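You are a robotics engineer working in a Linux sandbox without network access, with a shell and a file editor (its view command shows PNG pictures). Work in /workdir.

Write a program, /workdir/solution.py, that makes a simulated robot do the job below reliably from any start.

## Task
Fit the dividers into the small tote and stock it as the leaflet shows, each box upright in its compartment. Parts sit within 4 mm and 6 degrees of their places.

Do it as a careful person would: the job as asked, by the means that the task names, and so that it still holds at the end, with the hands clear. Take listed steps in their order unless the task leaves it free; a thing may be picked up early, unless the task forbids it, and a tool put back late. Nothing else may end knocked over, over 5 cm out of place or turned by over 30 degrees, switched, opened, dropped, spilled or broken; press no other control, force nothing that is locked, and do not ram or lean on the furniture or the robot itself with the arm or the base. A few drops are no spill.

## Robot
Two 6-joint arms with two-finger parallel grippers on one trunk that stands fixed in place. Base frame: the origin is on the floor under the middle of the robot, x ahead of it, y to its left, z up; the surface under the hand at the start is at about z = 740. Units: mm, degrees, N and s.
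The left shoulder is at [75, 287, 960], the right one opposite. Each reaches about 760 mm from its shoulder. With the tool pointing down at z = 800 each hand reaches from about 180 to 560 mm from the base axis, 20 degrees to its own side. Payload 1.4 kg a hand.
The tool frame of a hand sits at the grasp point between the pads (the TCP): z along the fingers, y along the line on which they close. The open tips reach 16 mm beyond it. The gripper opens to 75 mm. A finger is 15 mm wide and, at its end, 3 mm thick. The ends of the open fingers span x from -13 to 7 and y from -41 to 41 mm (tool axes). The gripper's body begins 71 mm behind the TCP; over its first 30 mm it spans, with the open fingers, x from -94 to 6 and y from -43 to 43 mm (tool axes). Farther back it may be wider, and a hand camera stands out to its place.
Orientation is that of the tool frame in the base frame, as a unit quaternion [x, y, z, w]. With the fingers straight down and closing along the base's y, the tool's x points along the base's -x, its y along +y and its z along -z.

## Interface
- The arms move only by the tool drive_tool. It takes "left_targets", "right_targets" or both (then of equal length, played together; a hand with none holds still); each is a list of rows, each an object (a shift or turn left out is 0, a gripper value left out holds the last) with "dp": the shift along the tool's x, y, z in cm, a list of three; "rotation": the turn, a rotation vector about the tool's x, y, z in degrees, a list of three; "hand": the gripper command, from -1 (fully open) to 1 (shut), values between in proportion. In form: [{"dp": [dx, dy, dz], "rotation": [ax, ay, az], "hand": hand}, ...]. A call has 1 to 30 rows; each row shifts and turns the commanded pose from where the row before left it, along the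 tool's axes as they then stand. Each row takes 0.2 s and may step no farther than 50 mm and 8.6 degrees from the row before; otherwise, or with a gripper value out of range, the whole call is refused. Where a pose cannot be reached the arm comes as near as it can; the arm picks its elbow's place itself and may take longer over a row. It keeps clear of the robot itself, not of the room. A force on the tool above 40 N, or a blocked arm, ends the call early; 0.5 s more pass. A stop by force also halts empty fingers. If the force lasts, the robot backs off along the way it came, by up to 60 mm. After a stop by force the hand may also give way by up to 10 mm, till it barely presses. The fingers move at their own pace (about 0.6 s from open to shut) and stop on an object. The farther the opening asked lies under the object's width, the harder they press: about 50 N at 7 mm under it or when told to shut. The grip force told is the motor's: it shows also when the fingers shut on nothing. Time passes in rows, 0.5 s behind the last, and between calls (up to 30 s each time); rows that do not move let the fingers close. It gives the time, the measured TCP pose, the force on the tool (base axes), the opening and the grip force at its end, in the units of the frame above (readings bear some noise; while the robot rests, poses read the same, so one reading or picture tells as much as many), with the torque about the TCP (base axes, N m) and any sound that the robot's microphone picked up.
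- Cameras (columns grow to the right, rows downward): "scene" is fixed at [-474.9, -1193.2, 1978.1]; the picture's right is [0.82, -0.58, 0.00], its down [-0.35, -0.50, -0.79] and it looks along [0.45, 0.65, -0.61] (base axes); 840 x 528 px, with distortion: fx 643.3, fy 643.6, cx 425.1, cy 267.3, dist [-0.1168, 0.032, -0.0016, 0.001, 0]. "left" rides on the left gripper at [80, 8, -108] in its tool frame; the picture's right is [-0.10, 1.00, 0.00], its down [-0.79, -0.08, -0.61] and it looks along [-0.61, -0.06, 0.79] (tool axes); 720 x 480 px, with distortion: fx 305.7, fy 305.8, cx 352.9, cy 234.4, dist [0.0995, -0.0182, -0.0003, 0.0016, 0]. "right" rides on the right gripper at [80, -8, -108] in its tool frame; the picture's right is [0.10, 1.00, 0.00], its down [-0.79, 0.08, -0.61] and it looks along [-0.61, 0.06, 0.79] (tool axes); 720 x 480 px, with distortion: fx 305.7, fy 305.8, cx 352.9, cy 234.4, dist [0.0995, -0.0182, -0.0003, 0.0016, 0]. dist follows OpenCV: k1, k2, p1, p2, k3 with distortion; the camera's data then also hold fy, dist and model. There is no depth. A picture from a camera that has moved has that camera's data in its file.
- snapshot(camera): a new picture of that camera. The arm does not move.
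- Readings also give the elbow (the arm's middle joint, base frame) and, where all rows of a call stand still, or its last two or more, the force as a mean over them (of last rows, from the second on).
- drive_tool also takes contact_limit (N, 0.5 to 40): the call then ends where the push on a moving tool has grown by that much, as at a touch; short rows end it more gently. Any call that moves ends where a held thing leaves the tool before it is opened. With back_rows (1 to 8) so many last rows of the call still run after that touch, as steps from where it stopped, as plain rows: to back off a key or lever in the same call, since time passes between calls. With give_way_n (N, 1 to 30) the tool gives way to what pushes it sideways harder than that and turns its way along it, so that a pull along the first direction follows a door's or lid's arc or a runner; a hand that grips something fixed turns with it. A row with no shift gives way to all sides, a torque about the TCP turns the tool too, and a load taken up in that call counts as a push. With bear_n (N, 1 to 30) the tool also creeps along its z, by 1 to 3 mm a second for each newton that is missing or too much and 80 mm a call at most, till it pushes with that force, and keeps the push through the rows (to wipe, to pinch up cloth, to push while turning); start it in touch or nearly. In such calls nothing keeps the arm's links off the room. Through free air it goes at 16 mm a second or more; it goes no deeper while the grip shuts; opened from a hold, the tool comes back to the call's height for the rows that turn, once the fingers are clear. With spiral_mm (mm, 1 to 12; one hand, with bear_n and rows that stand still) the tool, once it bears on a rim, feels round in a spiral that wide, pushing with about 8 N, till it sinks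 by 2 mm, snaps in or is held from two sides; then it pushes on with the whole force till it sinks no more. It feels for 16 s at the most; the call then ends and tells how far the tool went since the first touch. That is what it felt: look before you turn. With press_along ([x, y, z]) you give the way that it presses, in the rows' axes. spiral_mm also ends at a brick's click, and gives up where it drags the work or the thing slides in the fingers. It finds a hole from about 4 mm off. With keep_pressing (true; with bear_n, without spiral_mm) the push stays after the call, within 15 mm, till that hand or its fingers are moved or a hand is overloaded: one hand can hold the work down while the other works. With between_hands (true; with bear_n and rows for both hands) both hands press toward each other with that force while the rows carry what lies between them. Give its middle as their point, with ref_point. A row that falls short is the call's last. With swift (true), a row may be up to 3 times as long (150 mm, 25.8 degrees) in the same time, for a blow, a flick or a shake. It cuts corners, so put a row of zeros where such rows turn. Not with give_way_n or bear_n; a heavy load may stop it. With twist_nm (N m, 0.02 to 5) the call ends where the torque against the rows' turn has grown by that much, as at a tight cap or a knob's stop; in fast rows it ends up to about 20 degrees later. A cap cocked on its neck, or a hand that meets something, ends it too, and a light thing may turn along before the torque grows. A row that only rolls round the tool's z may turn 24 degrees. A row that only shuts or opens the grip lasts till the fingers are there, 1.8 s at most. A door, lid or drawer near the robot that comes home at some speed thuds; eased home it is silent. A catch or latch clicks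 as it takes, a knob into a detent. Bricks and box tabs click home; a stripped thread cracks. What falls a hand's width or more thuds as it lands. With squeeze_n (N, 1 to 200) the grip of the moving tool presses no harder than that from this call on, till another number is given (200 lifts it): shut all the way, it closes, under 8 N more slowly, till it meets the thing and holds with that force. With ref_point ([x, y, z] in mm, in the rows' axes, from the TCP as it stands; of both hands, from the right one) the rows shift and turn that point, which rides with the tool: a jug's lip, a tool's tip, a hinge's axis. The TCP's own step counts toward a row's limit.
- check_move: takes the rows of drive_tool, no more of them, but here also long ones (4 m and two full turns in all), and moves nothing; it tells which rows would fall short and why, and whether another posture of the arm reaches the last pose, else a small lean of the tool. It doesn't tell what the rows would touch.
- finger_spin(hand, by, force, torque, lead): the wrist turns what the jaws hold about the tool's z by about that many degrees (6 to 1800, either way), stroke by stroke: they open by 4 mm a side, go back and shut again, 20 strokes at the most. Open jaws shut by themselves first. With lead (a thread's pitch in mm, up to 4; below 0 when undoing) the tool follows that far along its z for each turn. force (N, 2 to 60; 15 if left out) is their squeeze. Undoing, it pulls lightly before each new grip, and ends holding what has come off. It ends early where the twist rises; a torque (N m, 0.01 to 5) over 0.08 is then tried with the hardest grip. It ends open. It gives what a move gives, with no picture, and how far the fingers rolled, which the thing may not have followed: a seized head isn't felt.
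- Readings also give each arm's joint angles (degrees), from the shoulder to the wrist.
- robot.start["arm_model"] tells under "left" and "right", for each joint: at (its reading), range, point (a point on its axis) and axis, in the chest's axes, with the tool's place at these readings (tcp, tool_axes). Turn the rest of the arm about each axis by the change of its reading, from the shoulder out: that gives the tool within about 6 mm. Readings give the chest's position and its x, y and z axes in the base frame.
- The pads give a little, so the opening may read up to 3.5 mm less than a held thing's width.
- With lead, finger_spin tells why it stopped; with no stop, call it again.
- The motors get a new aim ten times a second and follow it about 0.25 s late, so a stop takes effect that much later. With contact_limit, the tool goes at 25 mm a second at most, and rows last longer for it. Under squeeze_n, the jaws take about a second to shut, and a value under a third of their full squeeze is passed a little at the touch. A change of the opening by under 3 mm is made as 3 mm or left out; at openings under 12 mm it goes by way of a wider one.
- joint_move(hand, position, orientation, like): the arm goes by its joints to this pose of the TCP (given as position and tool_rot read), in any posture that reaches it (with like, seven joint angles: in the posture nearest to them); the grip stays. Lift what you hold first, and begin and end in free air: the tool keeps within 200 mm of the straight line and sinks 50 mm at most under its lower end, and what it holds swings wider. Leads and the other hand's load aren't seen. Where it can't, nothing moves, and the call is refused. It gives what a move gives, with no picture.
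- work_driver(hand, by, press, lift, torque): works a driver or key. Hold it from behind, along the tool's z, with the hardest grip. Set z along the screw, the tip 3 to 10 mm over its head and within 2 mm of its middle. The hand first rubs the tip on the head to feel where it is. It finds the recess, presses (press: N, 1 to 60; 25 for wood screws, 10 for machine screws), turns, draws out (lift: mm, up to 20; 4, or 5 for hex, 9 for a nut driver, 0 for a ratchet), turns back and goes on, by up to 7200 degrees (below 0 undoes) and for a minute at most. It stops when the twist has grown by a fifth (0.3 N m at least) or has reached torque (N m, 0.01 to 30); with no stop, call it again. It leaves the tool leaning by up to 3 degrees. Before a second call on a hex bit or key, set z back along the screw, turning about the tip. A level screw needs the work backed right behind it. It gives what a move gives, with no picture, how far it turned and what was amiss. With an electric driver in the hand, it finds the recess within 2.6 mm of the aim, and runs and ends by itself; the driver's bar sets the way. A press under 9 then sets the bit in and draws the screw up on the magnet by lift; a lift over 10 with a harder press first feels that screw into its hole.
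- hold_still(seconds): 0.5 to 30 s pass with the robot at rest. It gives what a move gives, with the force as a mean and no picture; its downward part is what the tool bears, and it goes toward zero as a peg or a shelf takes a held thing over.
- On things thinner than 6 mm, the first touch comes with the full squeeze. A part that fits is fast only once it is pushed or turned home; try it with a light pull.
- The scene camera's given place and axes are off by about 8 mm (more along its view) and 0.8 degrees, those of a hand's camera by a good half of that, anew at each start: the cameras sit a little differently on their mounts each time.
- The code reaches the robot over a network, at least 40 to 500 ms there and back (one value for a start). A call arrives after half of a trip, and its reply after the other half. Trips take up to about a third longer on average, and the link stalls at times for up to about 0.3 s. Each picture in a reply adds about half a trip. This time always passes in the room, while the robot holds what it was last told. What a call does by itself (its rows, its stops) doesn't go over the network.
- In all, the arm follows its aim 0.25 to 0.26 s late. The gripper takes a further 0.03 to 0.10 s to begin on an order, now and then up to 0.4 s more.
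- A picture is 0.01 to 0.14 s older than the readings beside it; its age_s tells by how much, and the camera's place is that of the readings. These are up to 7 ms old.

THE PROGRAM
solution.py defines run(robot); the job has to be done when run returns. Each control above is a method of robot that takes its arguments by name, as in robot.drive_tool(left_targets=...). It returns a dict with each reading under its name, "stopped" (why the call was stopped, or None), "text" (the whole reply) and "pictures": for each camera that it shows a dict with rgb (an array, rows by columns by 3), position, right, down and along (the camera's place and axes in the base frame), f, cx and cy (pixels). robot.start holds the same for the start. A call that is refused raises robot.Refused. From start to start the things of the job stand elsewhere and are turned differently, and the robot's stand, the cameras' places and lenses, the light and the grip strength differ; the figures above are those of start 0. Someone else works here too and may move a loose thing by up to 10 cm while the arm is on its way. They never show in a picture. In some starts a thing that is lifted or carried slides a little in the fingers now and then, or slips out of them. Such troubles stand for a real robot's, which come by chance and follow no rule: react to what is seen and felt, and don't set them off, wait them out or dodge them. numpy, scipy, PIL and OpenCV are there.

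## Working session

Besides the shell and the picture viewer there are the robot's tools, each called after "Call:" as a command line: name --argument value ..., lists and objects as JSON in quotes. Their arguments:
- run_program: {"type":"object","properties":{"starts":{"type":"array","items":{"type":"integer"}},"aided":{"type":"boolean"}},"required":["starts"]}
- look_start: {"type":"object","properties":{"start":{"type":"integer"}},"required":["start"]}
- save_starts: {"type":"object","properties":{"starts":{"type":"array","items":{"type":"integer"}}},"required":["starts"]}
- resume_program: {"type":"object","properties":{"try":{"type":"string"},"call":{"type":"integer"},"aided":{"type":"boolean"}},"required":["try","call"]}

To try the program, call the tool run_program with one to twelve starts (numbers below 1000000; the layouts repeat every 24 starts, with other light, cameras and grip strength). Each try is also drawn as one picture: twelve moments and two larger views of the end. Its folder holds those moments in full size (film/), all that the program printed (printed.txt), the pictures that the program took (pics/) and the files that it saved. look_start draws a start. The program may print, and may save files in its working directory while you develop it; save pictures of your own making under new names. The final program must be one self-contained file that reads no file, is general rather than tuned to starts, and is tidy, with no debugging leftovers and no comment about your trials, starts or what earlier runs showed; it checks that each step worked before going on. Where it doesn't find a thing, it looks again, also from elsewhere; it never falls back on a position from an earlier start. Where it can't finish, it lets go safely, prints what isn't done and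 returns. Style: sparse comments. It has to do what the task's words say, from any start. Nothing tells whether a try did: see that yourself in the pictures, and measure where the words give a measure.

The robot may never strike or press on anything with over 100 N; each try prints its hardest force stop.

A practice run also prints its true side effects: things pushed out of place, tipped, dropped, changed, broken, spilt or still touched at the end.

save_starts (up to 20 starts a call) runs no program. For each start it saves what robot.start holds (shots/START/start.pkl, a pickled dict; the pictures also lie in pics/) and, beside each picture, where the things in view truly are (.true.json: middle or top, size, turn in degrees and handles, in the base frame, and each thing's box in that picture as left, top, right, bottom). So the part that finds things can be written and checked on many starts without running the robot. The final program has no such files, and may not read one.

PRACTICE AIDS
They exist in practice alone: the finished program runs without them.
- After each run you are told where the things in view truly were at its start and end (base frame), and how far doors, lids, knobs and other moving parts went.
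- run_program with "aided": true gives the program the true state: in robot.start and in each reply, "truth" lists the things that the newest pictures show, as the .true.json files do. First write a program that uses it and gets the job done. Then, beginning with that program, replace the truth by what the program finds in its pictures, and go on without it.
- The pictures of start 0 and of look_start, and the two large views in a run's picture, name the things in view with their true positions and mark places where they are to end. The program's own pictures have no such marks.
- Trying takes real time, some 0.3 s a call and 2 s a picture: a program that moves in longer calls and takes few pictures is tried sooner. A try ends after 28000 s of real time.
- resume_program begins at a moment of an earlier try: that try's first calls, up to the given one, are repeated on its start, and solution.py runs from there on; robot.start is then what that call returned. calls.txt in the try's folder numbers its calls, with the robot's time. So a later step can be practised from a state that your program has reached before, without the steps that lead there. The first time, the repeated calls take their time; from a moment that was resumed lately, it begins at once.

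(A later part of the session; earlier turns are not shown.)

View /workdir/tmp/a.png

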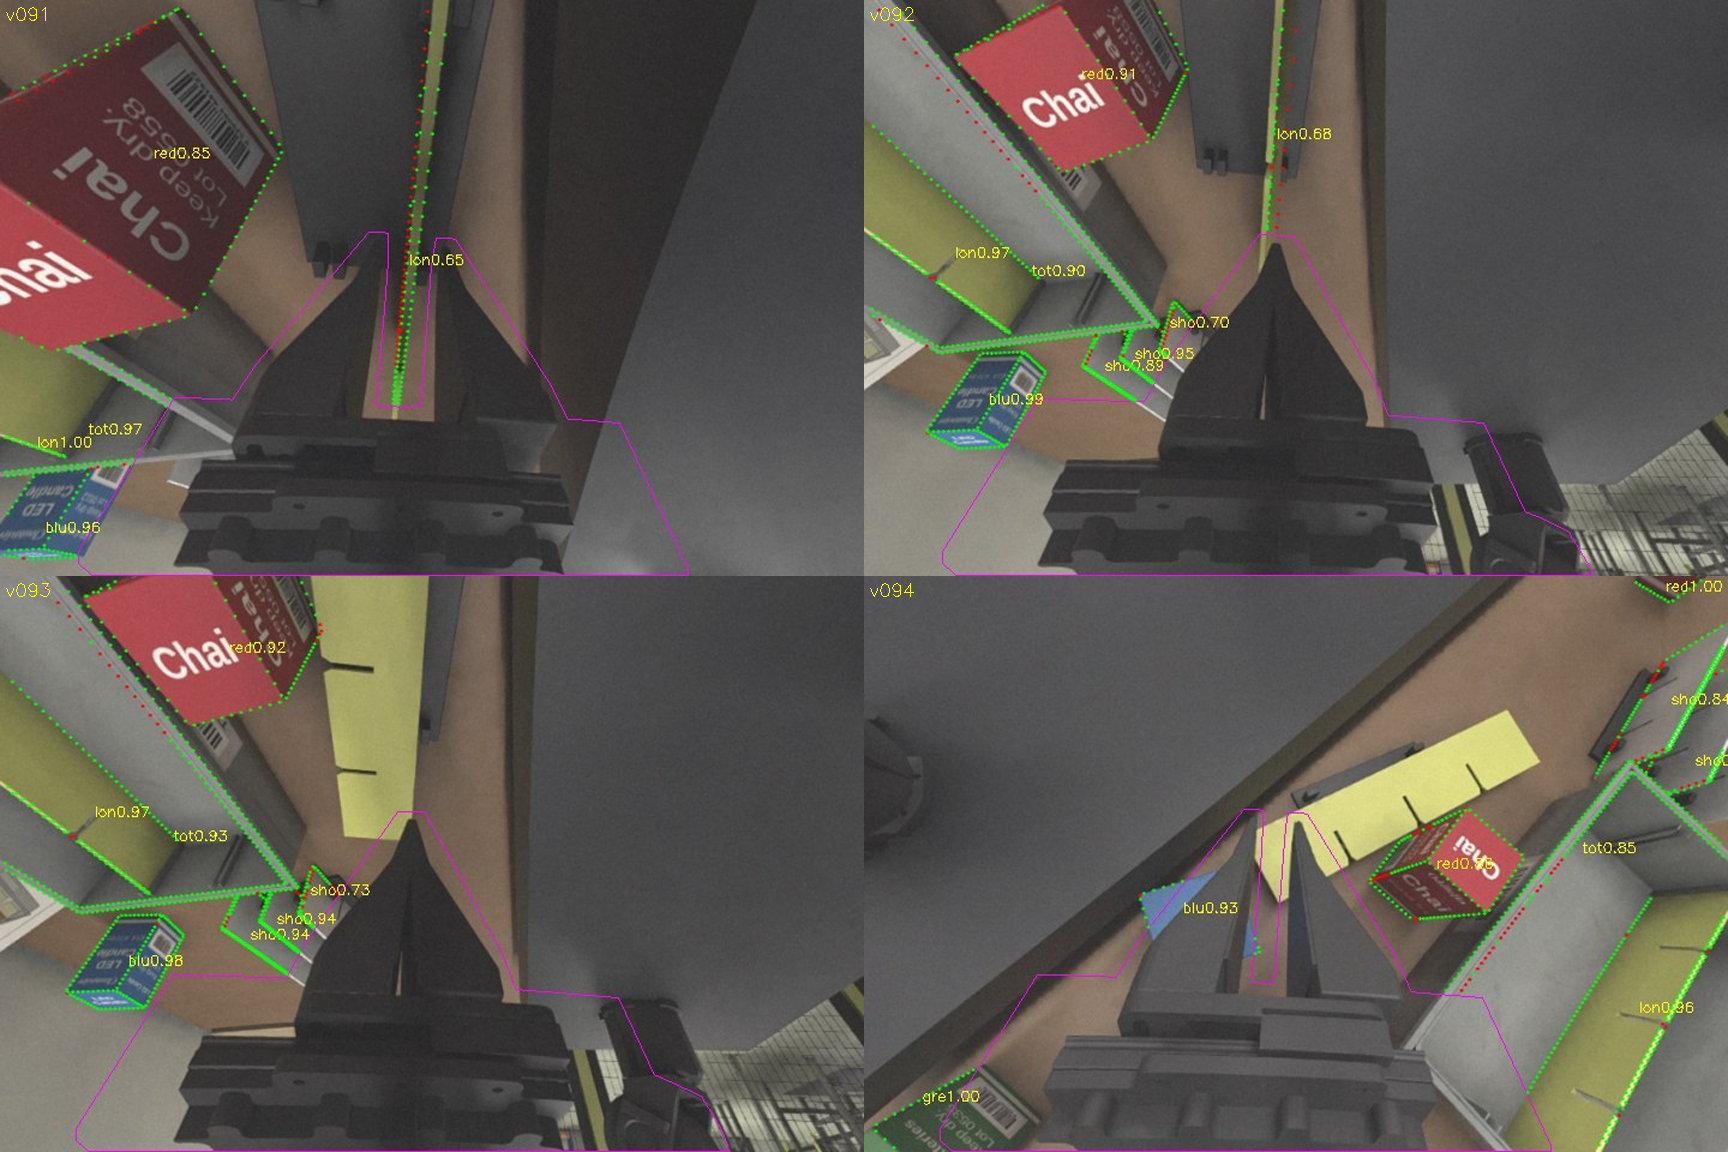

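```bash
cd /workdir && grep -E -B7 "RETRY" runs/014_start22/log.txt | grep -v -E "review" | cut -c1-150; grep -E -B4 -A3 "MISHAP" runs/014_start{5,22}/log.txt -h | grep -v -E "review.*False" | cut -c1-150; grep -h -E "watch|home" runs/014_start{5,22}/log.txt
```

```text
[184] steer 1.47 [ 5.16 -1.7   3.58  0.41  0.54 -0.28]
[185]   see r 0.5 ora*0.96 blu0.95 blu0.87 tot0.71 lon0.98 lea1.00 lon0.96 sho1.00 sho1.00 pin0.82
[185] steer 1.92 [ 4.47 -2.17  2.42  0.37  0.27 -0.26]
[186]   see r 0.4 ora*0.92 blu0.95 blu0.91 tot0.69 lon0.98 red0.92 lea1.00 lon0.95 sho1.00 sho1.00 pin0.84
[186] steer 2.36 [ 4.39 -2.3   1.45  0.39  0.39 -0.3 ]
[187]   see r 1.1 ora*1.00 blu0.93 blu0.95 tot0.65 lon0.98 red0.92 lea1.00 lon0.94 sho1.00 sho0.97 pin0.84
[187] steer 2.52 [ 5.14 -2.43  1.94  0.38  0.2  -0.04]
[187] RETRY the orange box does not go down to its place
--
[269] steer 0.96 [-0.43  0.35 -2.82 -0.08 -0.22  0.02]
[270]   see r 0.8 gre0.73 ora1.00 blu0.95 lon0.86 sho0.98 pur*0.79 ora0.94 red0.77 red0.73 lon0.83 sho1.00 sho0.93 gre0.80 tot0.87
[270] steer 3.91 [ -1.44  -1.77 -15.63  -0.44   0.35  -0.21]
[270] RETRY the purple box does not go down to its place
--
[273]   see r 0.6 gre0.76 ora1.00 blu1.00 lon0.97 sho0.98 pur*0.84 ora0.96 red0.83 red0.77 lon0.92 sho1.00 sho0.83 gre0.83 tot0.92
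[273] steer 0.83 [1.83 1.59 1.69 0.23 0.24 0.04]
[274]   see r 1.1 gre0.76 ora0.94 blu0.98 lon1.00 sho1.00 pur*0.90 ora0.94 red0.81 red0.76 lon0.83 sho0.97 sho0.00 gre0.81 tot0.82
[274] steer 4.23 [ -1.    -0.15 -17.08  -0.63   0.68  -0.12]
[274] RETRY the purple box does not go down to its place
[190] CORRECT short 1.01 [ 0.54 -4.52  0.1  -8.76 -0.17 -0.07]
[191]   see r 0.5 red0.87 ora0.80 blu0.89 pin0.82 sho0.93 lon0.94 ora1.00 gre0.94 sho1.00 sho0.90 lon0.93 tot0.93 lea1.00
[191]         review short 0.78 0.08 77 1.0 1.0 [-0.1  1.6 -0.6  2.7  0.1 -0. ] True
[191] MISHAP the short divider is not where it was
[192]   see r 0.3 gre1.00 ora0.89 pur0.88 ora0.90 gre0.88 lon1.00 tot1.00 lea1.00
[192] MOVE blue left 0.25 [   0.      0.     41.81   -0.   -170.     -0.  ] [251.66 229.61 787.99] [501.26 167.45 791.95]
[193]   see l 1.0 blu0.97 sho1.00 lon0.97 red0.76 lon0.96 tot0.52 lea1.00
--
[213] SET [-1.51  0.25 -0.24  0.04 -0.2   0.13]
[213] MOVE purple right 6.74 [  0.     0.    36.59   0.   143.     0.  ] [ 421.92 -344.03  783.  ] [439.83  91.52 787.  ]
[214]   see r 0.5 pur0.96 pur0.88 gre0.90
[214]         review purple 0.05 0.0 60 0.96 0.9 [-18.4  -2.5   0.    0.    0.   -1. ] True
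[214] MISHAP the purple box is not where it was
[215]   see r 0.3 pur0.75 pur0.96 gre0.97 gre0.79
[215] MOVE purple right 6.74 [  0.     0.    36.59   0.   143.     0.  ] [ 417.34 -326.2   783.  ] [440.31  89.42 787.  ]
[216]   see r 0.4 pur0.97 pur0.83 gre0.91
--
[243]         review red 0.28 0.0 57 0.92 0.56 [-10.8  -0.1   0.    0.    0.   -0.1] True
[243] MISHAP the red box is not where it was
[244]   see r 1.3 gre0.82 lon1.00 pur0.95 red0.64 red0.36 lea1.00 gre1.00 tot0.85
[244]         review tote 0.54 0.49 103 0.85 0.73 [ 0.5 -0.4  0.   0.   0.  -0.2] True
[ 17] watch 0.65 [1 1 1 1 1 1 1 1 1 1]
[ 38] home [-1.52  0.06  0.21 -1.51 -0.06  0.36]
[ 45] watch 0.44 [1 1 1 1 1 1 1 1 1 1]
[ 64] home [-0.79  0.47  0.47 -0.79  0.67  0.8 ]
[ 71] watch 0.64 [1 1 1 1 1 1 1 1 1 1]
[ 96] home [-0.92 -0.42  0.67 -0.92 -0.44  1.07]
[103] watch 0.57 [1 1 1 1 1 1 1 1 1 1]
[124] home [-0.68 -0.01 -0.08 -0.68  0.55 -0.18]
[131] watch 0.14 [1 1 1 1 0 0 1 1 1 1]
[148] home [-0.79 -0.16 -0.11 -0.79 -0.    0.1 ]
[ 16] watch 0.33 [1 1 0 1 1 1 1 1 1 1]
[ 33] home [ 0.7  -0.89 -0.21  0.7  -0.59  0.15]
[ 40] watch 0.41 [1 1 1 1 1 1 1 1 1 1]
[ 55] home [ 0.17 -0.62  0.76  0.17 -0.63  1.23]
[ 62] watch 0.35 [1 1 0 1 1 1 1 1 1 1]
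[ 79] home [-1.12 -0.35 -0.19 -1.12 -0.75 -0.41]
[ 87] watch 0.62 [1 1 1 1 1 1 1 1 1 1]
[106] home [-0.75 -0.79 -0.06 -0.75 -1.31  0.09]
[113] watch 0.29 [1 1 1 1 1 0 1 1 1 1]
[130] home [-0.48 -0.5   0.23 -0.48 -0.75  0.44]
```

```bash
cd /workdir && wc -l mod/*.py && cat build.sh && cat mod/a_geom.py mod/b_kin.py mod/c_shapes.py
```

```text
   85 mod/a_geom.py
   79 mod/b_kin.py
  102 mod/c_shapes.py
  130 mod/d_view.py
  184 mod/e_model.py
  326 mod/f_world.py
  156 mod/g_arm.py
  113 mod/h_job.py
  197 mod/i_plan.py
  387 mod/j_do.py
   93 mod/z_debug.py
 1852 total
#!/bin/bash
cd /workdir; cat mod/[a-y]_*.py $1 mod/z_debug.py > solution.py; python -c "import ast;ast.parse(open('solution.py').read())"; wc -l solution.py
"""Fits the dividers into the small tote and stocks it as the leaflet shows.

Units are mm and degrees. Poses are 4x4 matrices; a twist is (shift, rotation vector).
One Kalman filter holds the errors of both arms and the poses of all things; each
picture of a hand camera corrects it by fitting the things' edges.
"""
import collections
import copy
import itertools

import cv2
import numpy as np
from scipy.spatial.transform import Rotation

RNG = np.random.default_rng(0)
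X, Y, Z = np.eye(3)


# ---------------------------------------------------------------- geometry

def norm(v):
    return np.linalg.norm(v, axis=-1)


def skew(v):
    return np.cross(np.eye(3), np.asarray(v, float)[..., None, :])


def pose(position=(0, 0, 0), rotation=np.eye(3)):
    T = np.zeros(np.broadcast_shapes(np.shape(position)[:-1], np.shape(rotation)[:-2]) + (4, 4))
    T[..., :3, :3], T[..., :3, 3], T[..., 3, 3] = rotation, position, 1
    return T


def shift(x=0, y=0, z=0):
    return pose(np.stack(np.broadcast_arrays(x, y, z), -1))


def turn(axis, angle):
    a, K = np.radians(angle)[..., None, None], skew(axis)
    return pose(rotation=np.eye(3) + np.sin(a) * K + (1 - np.cos(a)) * K @ K)


def from_twist(v):
    v = np.asarray(v, float)
    return pose(v[..., :3], Rotation.from_rotvec(v[..., 3:], degrees=True).as_matrix())


def to_twist(T):
    return np.concatenate([T[..., :3, 3], Rotation.from_matrix(T[..., :3, :3]).as_rotvec(degrees=True)], -1)


def inverse(T):
    R = np.swapaxes(T[..., :3, :3], -1, -2)
    return pose(-(R @ T[..., :3, 3:])[..., 0], R)


def apply(T, points):
    return points @ np.swapaxes(T[..., :3, :3], -1, -2) + T[..., None, :3, 3]


def adjoint(T):
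    R = T[:3, :3]
    return np.block([[R, np.radians(skew(T[:3, 3]) @ R)], [np.zeros((3, 3)), R]])


def heading(T):
    return np.degrees(np.arctan2(T[..., 1, 0], T[..., 0, 0]))


def wrap(angle, period):
    return (angle + period / 2) % period - period / 2


def grid(*axes):
    return np.array(list(itertools.product(*axes)), float)


def spread(a, b, step):
    """Points along the line from a to b, clear of its ends."""
    a, b = np.asarray(a, float), np.asarray(b, float)
    n = max(1, round(norm(b - a) / step))
    return a + (np.arange(n)[:, None] + 0.5) / n * (b - a)


# ---------------------------------------------------------------- the arms' build

LOW = np.array([-148, -88, 22, -88, 2, -118.0])
HIGH = np.array([173, 118, 175, 88, 178, 118.0])
TCP = shift(44, 0, 166.3)
FRICTION = np.array([0.3, 0.7, 0.45, 0.3, 0.32, 0.36])
AXES = np.array([Z, Y, Y, Y, X, Z])
MASSES = [(1.3, (0, 0, 132)), (1.0, (-30, 0, 122)), (0.45, (0, 0, 37)), (0.35, (0, 0, 0)), (0.7, (8, 0, 70))]


def joint_axes(sign):
    return AXES * np.array([sign, 1, 1, 1, sign, sign])[:, None]


def link_frames(sign, q):
    """The frames behind each joint; sign is 1 for the right arm and -1 for the left."""
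    steps = [(60, -300 * sign, 960), (20, 0, 0), (0, 0, 264), (-60, 0, 245), (0, 0, 74), (0, 0, 0)]
    q = q - np.array([0, 0, 0, 0, 90, 0])
    T, frames = np.eye(4), []
    for j, axis in enumerate(joint_axes(sign)):
        T = T @ pose(steps[j]) @ turn(axis, q[..., j])
        frames.append(T)
    return np.stack(frames, -3)


def with_tool(frames):
    return np.concatenate([frames, frames[..., 5:, :, :] @ TCP], -3)


def forward(sign, q):
    return link_frames(sign, q)[..., 5, :, :] @ TCP


def solve_joints(sign, T):
    """Joint angles for a tool pose, elbow up; NaN out of reach."""
    wrist = (T @ inverse(TCP))[..., :3, 3] - [60, -300 * sign, 960]
    swing = np.degrees(np.arctan2(wrist[..., 1], wrist[..., 0]))
    M = turn(Z, -swing) @ T
    lean = np.arctan2(M[..., 0, 2], M[..., 2, 2]) % (2 * np.pi)
    out = norm(wrist[..., :2]) - 20 - 74 * np.sin(lean)
    up = wrist[..., 2] - 74 * np.cos(lean)
    upper, fore = 264, np.hypot(60, 245)
    cos = (out ** 2 + up ** 2 - upper ** 2 - fore ** 2) / (2 * upper * fore)
    bend = np.arccos(np.where(abs(cos) < 1, cos, np.nan))
    shoulder = np.arctan2(out, up) - np.arctan2(fore * np.sin(bend), upper + fore * np.cos(bend))
    elbow = bend + np.arctan2(60, 245)
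    return np.degrees(np.stack([
        sign * np.radians(swing), shoulder, elbow, lean - shoulder - elbow,
        np.pi / 2 - sign * np.arcsin(np.clip(M[..., 1, 2], -1, 1)),
        sign * np.arctan2(M[..., 1, 0], M[..., 1, 1])], -1))


def joint_margin(q):
    """Degrees to the nearest joint limit, or half the mm of reach that are left."""
    slack = 516 * (1 - np.cos(np.radians(q[..., 2] - 13.8) / 2)) - 1.3
    return np.nan_to_num(np.minimum(np.minimum(q - LOW, HIGH - q).min(-1), slack / 2), nan=-99)


def joint_twists(sign, frames):
    """The twist of the tool for one degree of each joint, as columns."""
    axes = (frames[:, :3, :3] @ joint_axes(sign)[..., None])[..., 0]
    return np.hstack([np.radians(np.cross(frames[:, :3, 3], axes)), axes]).T


def gravity_torques(sign, q):
    frames = link_frames(sign, q)
    axes = (frames[..., :3, :3] @ joint_axes(sign)[..., None])[..., 0]
    torques = np.zeros(np.shape(q))
    for link, (mass, middle) in enumerate(MASSES, 1):
        levers = apply(frames[..., link, :, :], np.array([middle])) - frames[..., :link + 1, :3, 3]
        torques[..., :link + 1] += (np.cross(levers, -9.81e-3 * mass * Z) * axes[..., :link + 1, :]).sum(-1)
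    return torques


def pointing(yaw, pitch):
    """Tool orientation: straight down, then tipped by pitch toward yaw."""
    return turn(Z, yaw) @ turn(Y, 180 - np.asarray(pitch, float))


# ---------------------------------------------------------------- shapes

TABLE = 740
WORK_AREA = np.array([[110, -780], [920, 700]])


class Shape:
    """Solids that block and hide, edge points to fit, and skin points whose tint tells the kind."""

    def __init__(self, size, tint, edges, skin, solids=None, step=5):
        self.half = np.array(size, float) / 2
        self.tint = tint
        self.solids = solids or [(np.eye(4), self.half)]
        rows = [(p, (b - a) / norm(b - a), n, m) for a, b, n, m in edges for p in spread(a, b, step)]
        self.edges = np.array(rows)  # point, direction and the normals of the two faces
        self.skin, self.skin_normals = np.array(skin, float).reshape(-1, 2, 3).transpose(1, 0, 2)

    def squeezed(self, width):
        shape = copy.deepcopy(self)
        shape.edges[:, 0, 1] *= width / (2 * self.half[1])
        return shape


CORNERS = grid((-1, 1), (-1, 1), (-1, 1))


def block_edges(size):
    half = np.array(size) / 2
    return [((s * u + t * v - w) * half, (s * u + t * v + w) * half, s * u, t * v)
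            for u, v, w in ((X, Y, Z), (Y, Z, X), (Z, X, Y)) for s in (-1, 1) for t in (-1, 1)]


def outline(T, width, depth):
    ring = apply(T, np.array([[-1, -1, 0], [1, -1, 0], [1, 1, 0], [-1, 1, 0]]) * [width / 2, depth / 2, 0])
    return [(ring[k - 1], ring[k], T[:3, 2], T[:3, 2]) for k in range(4)]


def box_shape(tint, height):
    size = np.array([52, 52, height])
    skin = [((s * w + a * u + b * v) * size / 2, s * w)
            for u, v, w in ((X, Y, Z), (Y, Z, X), (Z, X, Y)) for s in (-1, 1)
            for a, b in grid(*[np.linspace(-0.8, 0.8, 4)] * 2)]
    return Shape(size, tint, block_edges(size), skin)


def divider_shape(tint, length):
    size = (length, 3, 60)
    return Shape(size, tint, block_edges(size),
                 [(p, Z) for p in spread((-length / 2, 0, 30), (length / 2, 0, 30), 7)])


def tote_shape():
    walls = [(shift(x=s * 101), np.array([4, 155, 35])) for s in (-1, 1)]
    walls += [(shift(y=s * 151), np.array([105, 4, 35])) for s in (-1, 1)]
    walls += [(shift(x, y, -3), np.array([7, 4, 32])) for x, y in grid((-32.8, 32.8), (-143, 143))]
    rim = outline(shift(z=35), 210, 310) + outline(shift(z=35), 194, 294)
    skin = [((x, y, 35), Z) for x, y in grid(np.linspace(-85, 85, 5), np.linspace(-135, 135, 7))]
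    return Shape((210, 310, 70), "grey", rim, skin, walls)


def leaflet_shape():
    face = shift(z=-128) @ turn(Y, -60) @ shift(x=154.5)
    prop = shift(x=190, z=-128) @ turn(Y, -120) @ shift(x=95)
    skin = [(p, face[:3, 2]) for p in apply(face, grid(np.linspace(-140, 140, 7), np.linspace(-200, 200, 9), [0]))]
    solids = [(face @ shift(z=-2), np.array([150.5, 211, 2])), (prop, np.array([95, 211, 2]))]
    return Shape((300, 422, 256), "white", outline(face, 301, 422), skin, solids)


def fingers_shape():
    """The outline of the open fingers as the hand's camera sees it."""
    line = np.array([(-31.3, 37.5, -19), (-18.9, 37.5, 0), (-6.1, 37.5, 14.8), (5.25, 37.5, 14.8),
                     (5.25, 40.2, 14.8), (6.65, 44.2, -13.9), (7.7, 56.2, -45)])
    edges = [(a * mirror, b * mirror, X, X) for mirror in ((1, 1, 1), (1, -1, 1)) for a, b in zip(line, line[1:])]
    return Shape((1, 1, 1), None, edges, [], step=2)


DIVIDERS = ("long", "short")
BOXES = {"blue": 96, "pink": 94, "red": 92, "orange": 88, "purple": 86, "green": 84}
SHAPES = {colour: box_shape("rose" if colour in ("pink", "red") else colour, height)
          for colour, height in BOXES.items()}
SHAPES.update({"tote": tote_shape(), "leaflet": leaflet_shape(), "fingers": fingers_shape(),
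               "long": divider_shape("yellow", 292), "short": divider_shape("streak", 192)})

# The leaflet's plan in the tote's frame (x away from the robot, y to its left), in its order of steps.
FLOOR = -31
ROWS = [(65.7, ("blue", "blue", "pink", "red")),
        (0, ("orange", "purple", None, "red")),
        (-65.7, ("orange", "purple", "green", "green"))]
STEPS = [[("long", shift(x, 0, FLOOR + 30) @ turn(Z, 90)) for x in (32.8, -32.8)],
         [("short", shift(0, y, FLOOR + 30)) for y in (-74.25, 0, 74.25)]]
STEPS += [[(colour, shift(x, y, FLOOR + BOXES[colour] / 2))
           for colour, y in zip(colours, (111.4, 37.1, -37.1, -111.4)) if colour] for x, colours in ROWS]


def finger_points(opening, side):
    """Points on the skin of one finger, in the tool frame."""
    levels = [(15, -7, 3), (8, -13, 4), (0, -19, 5), (-7, -24, 6), (-14, -29, 7), (-26, -40, 12),
              (-38, -58, 17), (-52, -94, 24), (-64, -94, 26)]
    return np.array([(x, side * (opening / 2 + y), z) for z, far, thick in levels
                     for x in np.linspace(7, far, 2 + (7 - far) // 14) for y in (0, thick)])
```

```bash
cd /workdir && cat mod/d_view.py mod/e_model.py
```

```text
# ---------------------------------------------------------------- pictures

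TABLE_TINT = np.array([128, 108, 90], np.float32)
TINTS = {"blue": (130, 155, 0.15), "purple": (50, 95, 0.13), "rose": (-14, 22, 0.2), "orange": (-66, -40, 0.42),
         "yellow": (-102, -68, 0.16), "green": (-152, -108, 0.15)}


class Lens:
    def __init__(self, picture):
        self.focal = np.array([picture["f"], picture.get("fy", picture["f"])])
        self.centre = np.array([picture["cx"] - 0.25, picture["cy"] - 0.4])
        self.dist = np.array(picture.get("dist", np.zeros(5)), float)
        self.size = np.array(picture["rgb"].shape[1::-1])

    def pixels(self, points):
        z = np.maximum(points[..., 2], 1.0)
        x, y = points[..., 0] / z, points[..., 1] / z
        r = np.minimum(x * x + y * y, 2.4)
        k1, k2, p1, p2 = self.dist[:4]
        gain = 1 + k1 * r + k2 * r * r + 2 * p1 * y + 2 * p2 * x
        return np.stack([x * gain + p2 * r, y * gain + p1 * r], -1) * self.focal + self.centre

    def rays(self, pixels):
        K = np.array([[self.focal[0], 0, self.centre[0]], [0, self.focal[1], self.centre[1]], [0, 0, 1]])
        flat = cv2.undistortPoints(pixels.astype(float)[:, None], K, self.dist)[:, 0]
        return np.column_stack([flat, np.ones(len(flat))])

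    def cover(self, parts, grow, rim=0):
        """The part of the picture that these convex point sets take up, and a rim around the picture."""
        mask = np.zeros(self.size[::-1], np.uint8)
        mask[[0, -1]] = mask[:, [0, -1]] = rim > 0
        for part in parts:
            part = part[part[:, 2] > 0.2 * norm(part)]
            if len(part) > 2:
                cv2.fillConvexPoly(mask, cv2.convexHull(self.pixels(part).round().astype(np.int32)), 1)
        return cv2.dilate(mask, np.ones((2 * grow + 1,) * 2, np.uint8)) > 0

    def locate(self, points, covered, uv=None):
        """Whole pixels (rows, columns) of points in the camera's frame, and which of them are in clear view."""
        uv = self.pixels(points) if uv is None else uv
        inside = (points[..., 2] > 20) & ((uv > 3) & (uv < self.size - 4)).all(-1)
        u, v = np.moveaxis(np.where(inside[..., None], uv + 0.5, 0).astype(int), -1, 0)
        return (v, u), inside & ~covered[v, u]


def hidden(eye, points, solids):
    """Which points lie behind one of the solids."""
    behind = np.zeros(np.broadcast_shapes(np.shape(eye)[:-1] + (1,), points.shape[:-1]), bool)
    for T, half in solids:
        back = inverse(T)
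        start = apply(back, eye[..., None, :])
        way = apply(back, points) - start + 1e-9
        a, b = (0.4 - half - start) / way, (half - 0.4 - start) / way
        enter, leave = np.minimum(a, b).max(-1), np.maximum(a, b).min(-1)
        behind |= (enter < leave) & (enter < 1) & (leave > 0)
    return behind


class View:
    """One picture, white-balanced on the table top, with its edges and tints."""

    def __init__(self, rgb, lens, covered, table_tint):
        self.lens, self.covered = lens, covered
        self.rgb = (rgb + 1.0).astype(np.float32) * (TABLE_TINT / table_tint).astype(np.float32)
        soft = cv2.GaussianBlur(self.rgb, (0, 0), 1.0)
        self.redness, blueness = np.log(soft[..., 0] / soft[..., 1]), np.log(soft[..., 2] / soft[..., 1])
        hue, chroma = np.degrees(np.arctan2(blueness, self.redness)), np.hypot(self.redness, blueness)
        self.tints = {name: (hue > a) & (hue < b) & (chroma > least) for name, (a, b, least) in TINTS.items()}
        light = self.rgb.min(2)
        ridge = cv2.morphologyEx(light, cv2.MORPH_TOPHAT, np.ones((13, 13), np.uint8))
        streak = (ridge > 22) & (light > 125) & (chroma < 0.13)
        self.tints.update(grey=(chroma < 0.11) & (light > 55), white=(chroma < 0.16) & (light > 105),
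                          streak=cv2.dilate(streak.astype(np.uint8), np.ones((3, 3), np.uint8)) > 0)
        dx, dy = (cv2.Sobel(soft, -1, *order) for order in ((1, 0), (0, 1)))
        edges = cv2.Canny(dx.astype(np.int16), dy.astype(np.int16), 20, 40, L2gradient=True) > 0
        across = np.degrees(np.arctan2(2 * (dx * dy).sum(2), (dx * dx - dy * dy).sum(2))) / 2
        self.distance = np.array([
            cv2.distanceTransform((~edges | (abs(wrap(across - k * 22.5, 180)) > 18)).astype(np.uint8), cv2.DIST_L2, 3)
            for k in range(8)])

    def edge_score(self, poses, edges, tolerance):
        """How well the edge points lie on like edges of the picture, for each pose in the camera's frame."""
        points, eye = edges[:, 0], inverse(poses)[:, :3, 3]
        facing = np.any([eye @ n.T > (points * n).sum(1) for n in (edges[:, 2], edges[:, 3])], 0)
        seen = apply(poses, points)
        uv = self.lens.pixels(seen)
        (v, u), clear = self.lens.locate(seen, self.covered, uv)
        along = self.lens.pixels(apply(poses, points + edges[:, 1])) - uv
        sector = np.round(np.arctan2(along[..., 0], -along[..., 1]) * 8 / np.pi).astype(int) % 8
        return ((0.6 - np.minimum(self.distance[sector, v, u] / tolerance, 1)) * (clear & facing)).sum(-1)

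    def skin(self, poses, shape):
        """For each pose: which skin points are in view, and which show the shape's tint."""
        facing = ((inverse(poses)[..., None, :3, 3] - shape.skin) * shape.skin_normals).sum(-1) > 10
        at, clear = self.lens.locate(apply(poses, shape.skin), self.covered)
        return clear & facing, self.tints[shape.tint][at]

    def edge_offsets(self, T, edges, reach):
        """Pixels from each edge point to the picture's edge beside it, and their rates by the twist of T."""
        points, directions = edges[:, 0], edges[:, 1]
        seen = apply(T, points)
        uv = self.lens.pixels(seen)
        rates = np.stack([self.lens.pixels(seen + 0.01 * axis) - uv for axis in T[:3, :3].T], -1) / 0.01
        along = (rates @ directions[..., None])[..., 0]
        along /= norm(along)[:, None] + 1e-9
        across = along[:, ::-1] * [1, -1]
        steps = np.arange(-reach - 1, reach + 1.01, 0.5)
        profile = 0
        for k in (-1.5, 0, 1.5):
            xy = (uv[:, None] + steps[:, None] * across[:, None] + k * along[:, None]).astype(np.float32)
            profile += cv2.remap(self.rgb, xy, None, cv2.INTER_CUBIC, borderMode=cv2.BORDER_REPLICATE) / 3
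        slope = norm(profile[:, 2:] - profile[:, :-2])
        before, here, after = slope[:, :-2], slope[:, 1:-1], slope[:, 2:]
        peak = (here > before) & (here >= after) & (here > 7)
        offsets = np.where(peak, steps[2:-2] + 0.25 * (before - after) / np.minimum(before - 2 * here + after, -1e-6), 99)
        best = np.argmax(peak * np.sqrt(here) / (1 + (3 * offsets / reach) ** 2), 1)
        rates = (across[:, None] @ rates)[:, 0]
        return offsets[np.arange(len(best)), best], np.hstack([rates, np.radians(np.cross(points, rates))])


def climb(score, guesses, sigma, tolerance, count):
    """Narrows a crowd of guesses down to the best, with an ever tighter tolerance in pixels."""
    for _ in range(5):
        best = guesses[np.argsort(-score(guesses, max(tolerance, 3)))[:count // 25]]
        guesses = best[RNG.integers(len(best), size=count)] + RNG.normal(size=(count, len(sigma))) * sigma
        guesses[:len(best)] = best
        sigma, tolerance = sigma * 0.55, tolerance * 0.7
    return guesses[np.argmax(score(guesses, 3))]


# ---------------------------------------------------------------- what is known of the arms and the things

ON_TABLE = (1, 1, 0, 0, 0, 1)
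DRIFT = 0.15
PLAY = np.array([0.12, 0.04, 0.04, 0.05, 0.05, 0.05])


class Filter:
    """A Kalman filter over slots of six numbers each."""

    def __init__(self, slots):
        self.x, self.P = np.zeros(6 * slots), np.zeros((6 * slots, 6 * slots))
        self.unused = [slice(6 * k, 6 * k + 6) for k in range(slots)]

    def take(self, sigma):
        slot = self.unused.pop()
        self.reset(slot, sigma)
        return slot

    def copy(self):
        return self.x.copy(), self.P.copy()

    def restore(self, copy):
        self.x[:], self.P[:] = copy

    def scale(self, slot, factor):
        self.x[slot] *= factor
        self.P[slot] *= factor
        self.P[:, slot] *= factor

    def loosen(self, slot, sigma):
        self.P[slot, slot] += np.diag(np.ones(6) * np.square(sigma))

    def reset(self, slot, sigma):
        self.scale(slot, 0)
        self.loosen(slot, sigma)


class Body:
    """A frame of uncertain pose, on the table or riding on a parent."""

    def __init__(self, state, parent, anchor, sigma):
        self.state, self.parent, self.anchor, self.slot = state, parent, anchor, state.take(sigma)

    def local(self):
        return self.anchor @ from_twist(self.state.x[self.slot])

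    def pose(self):
        return self.parent.pose() @ self.local() if self.parent else self.local()

    def jacobian(self):
        J = self.parent.jacobian() if self.parent else np.zeros((6, len(self.state.x)))
        J[:, self.slot] += adjoint(self.pose())
        return J

    def attach(self, parent, anchor, sigma):
        self.parent, self.anchor = parent, anchor
        self.state.reset(self.slot, sigma)

    def loosen(self, sigma):
        self.state.loosen(self.slot, sigma)


class Thing(Body):
    def __init__(self, state, kind, parent, anchor, sigma):
        super().__init__(state, parent, anchor, sigma)
        self.kind, self.shape = kind, SHAPES[kind]
        self.name = kind + (" box" if kind in BOXES else " divider")

    @property
    def held(self):
        return isinstance(self.parent, Limb)

    @property
    def seated(self):
        return self.kind in DIVIDERS and isinstance(self.parent, Thing)

    def freedom(self):
        """How far it may have shifted unseen, the likeliest case first."""
        if self.held:
            return [(8, 0.3, 6, 0.3, 10, 0.3)]
        if self.seated:
            return [(0.7, 1, 1.5, 2, 0.4, 0.3)]
        if self.kind == "tote":
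            return [(5, 5, 0, 0, 0, 3), (45, 45, 0, 0, 0, 10)]
        return [(20 if self.kind in DIVIDERS else 5, 5, 0, 0, 0, 4)]

    def solids(self, T=None):
        T = self.pose() if T is None else T
        return [(T @ local, half) for local, half in self.shape.solids]


def ball_row(link, a, b, radius):
    count = 1 + int(np.ceil(norm(np.subtract(b, a)) / radius))
    return [(link, *p, radius) for p in np.linspace(a, b, count)]


class Limb:
    """An arm's true pose as a function of its joint readings, and its camera."""

    def __init__(self, state, side, start):
        self.state, self.side, self.sign = state, side, 1 if side == "right" else -1
        self.offsets, self.drift, self.flex = (state.take(s) for s in ((1.5, 2, 2, 3, 3, 3), DRIFT, 0.3))
        self.stand = Body(state, None, shift(60, -300 * self.sign, 960), (6, 6, 5, 0.8, 1.2, 1.2))
        self.q = self.joints_read(start)
        self.opening = start[side + "_opening"]
        picture = start["pictures"][side]
        self.lens = Lens(picture)
        self.camera = Body(state, self, inverse(forward(self.sign, self.q)) @ self.camera_read(picture),
                           (6, 6, 8, 0.7, 0.7, 0.7))
        self.fingers, self.finger_fits = Thing(state, "fingers", self, np.eye(4), (0.4, 0.3, 0.4, 0.2, 0.2, 0.2)), 0
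        self.table_tints = []
        self.held = None
        lens_y = -8 * self.sign
        rows = ball_row(1, (0, 0, 0), (0, 0, 264), 48) + ball_row(2, (-30, 0, 30), (-60, 0, 245), 44)
        rows += ball_row(3, (0, 0, 20), (0, 0, 74), 36) + ball_row(3, (-70, 0, 74), (0, 0, 74), 36)
        rows += ball_row(6, (-44, 0, -160), (-44, 0, -100), 32)
        for x in (-80, -55, -30, -6):
            rows += ball_row(6, (x, -34, -79), (x, 34, -79), 17)
        rows += ball_row(6, (0, lens_y, -122), (66, lens_y, -122), 8) + [(6, 88, lens_y, -121, 21)]
        self.links, self.balls = np.array(rows)[:, 0].astype(int), np.array(rows)[:, 1:]

    def joints_read(self, reply):
        """The joint readings, refined by the finer reading of the tool's pose."""
        q = np.delete(reply[self.side + "_joint angles"], 2)
        tool = pose(reply[self.side + "_position"], Rotation.from_quat(reply[self.side + "_tool_rot"]).as_matrix())
        T = forward(self.sign, q)
        J = adjoint(inverse(T)) @ joint_twists(self.sign, link_frames(self.sign, q))
        weights = np.repeat([0.1, 0.06], 3) ** -2.0
        return q + np.linalg.solve(J.T * weights @ J + np.eye(6) / 0.05 ** 2,
                                   J.T * weights @ to_twist(inverse(T) @ tool))

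    @staticmethod
    def camera_read(picture):
        axes = np.column_stack([picture["right"], picture["down"], picture["along"]])
        return pose(picture["position"], Rotation.from_matrix(axes).as_matrix())

    def moved_to(self, q):
        change = abs(q - self.q)
        kept = np.exp(-norm(change) / 40)
        self.state.scale(self.drift, kept)
        self.state.loosen(self.drift, np.hypot(DRIFT * np.sqrt(1 - kept ** 2), PLAY * np.minimum(change / 0.3, 1)))
        self.q = q

    def errors(self, q):
        x = self.state.x
        return x[self.offsets] + x[self.drift] + x[self.flex] * gravity_torques(self.sign, q)

    def footing(self):
        return self.stand.pose() @ inverse(self.stand.anchor)

    def frames(self, q):
        """The true frames of the links and, last, of the tool."""
        return with_tool(self.footing() @ link_frames(self.sign, q + self.errors(q)))

    def pose(self, q=None):
        return self.frames(self.q if q is None else q)[..., 6, :, :]

    def jacobian(self):
        J = self.stand.jacobian()
        J[:, self.offsets] = J[:, self.drift] = joint_twists(self.sign, self.frames(self.q)[:6])
        J[:, self.flex] = J[:, self.offsets] * gravity_torques(self.sign, self.q)
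        return J

    def joints_for(self, T):
        """The readings at which the tool truly has this pose; NaN out of reach."""
        true = solve_joints(self.sign, inverse(self.footing()) @ T)
        return true - self.errors(true - self.state.x[self.offsets])

    def ball_centres(self, frames):
        return apply(frames[..., self.links, :, :], self.balls[:, None, :3])[..., 0, :]

    def outline(self, camera):
        """Convex point sets that make up the arm, for masking it in a picture of that camera."""
        frames = inverse(camera.pose()) @ self.frames(self.q)
        parts = [apply(frames[6], finger_points(self.opening, side)) for side in (-1, 1)]
        parts.append(apply(frames[6], grid(np.linspace(-94, 10, 4), np.linspace(-48, 48, 5), (-64, -90))))
        shell = grid(*[(-1, 0, 1)] * 3)
        shell /= np.maximum(norm(shell), 1)[:, None]
        return parts + [centre + radius * shell
                        for link, centre, radius in zip(self.links, self.ball_centres(frames), self.balls[:, 3])
                        if camera is not self.camera or link < 3]
```

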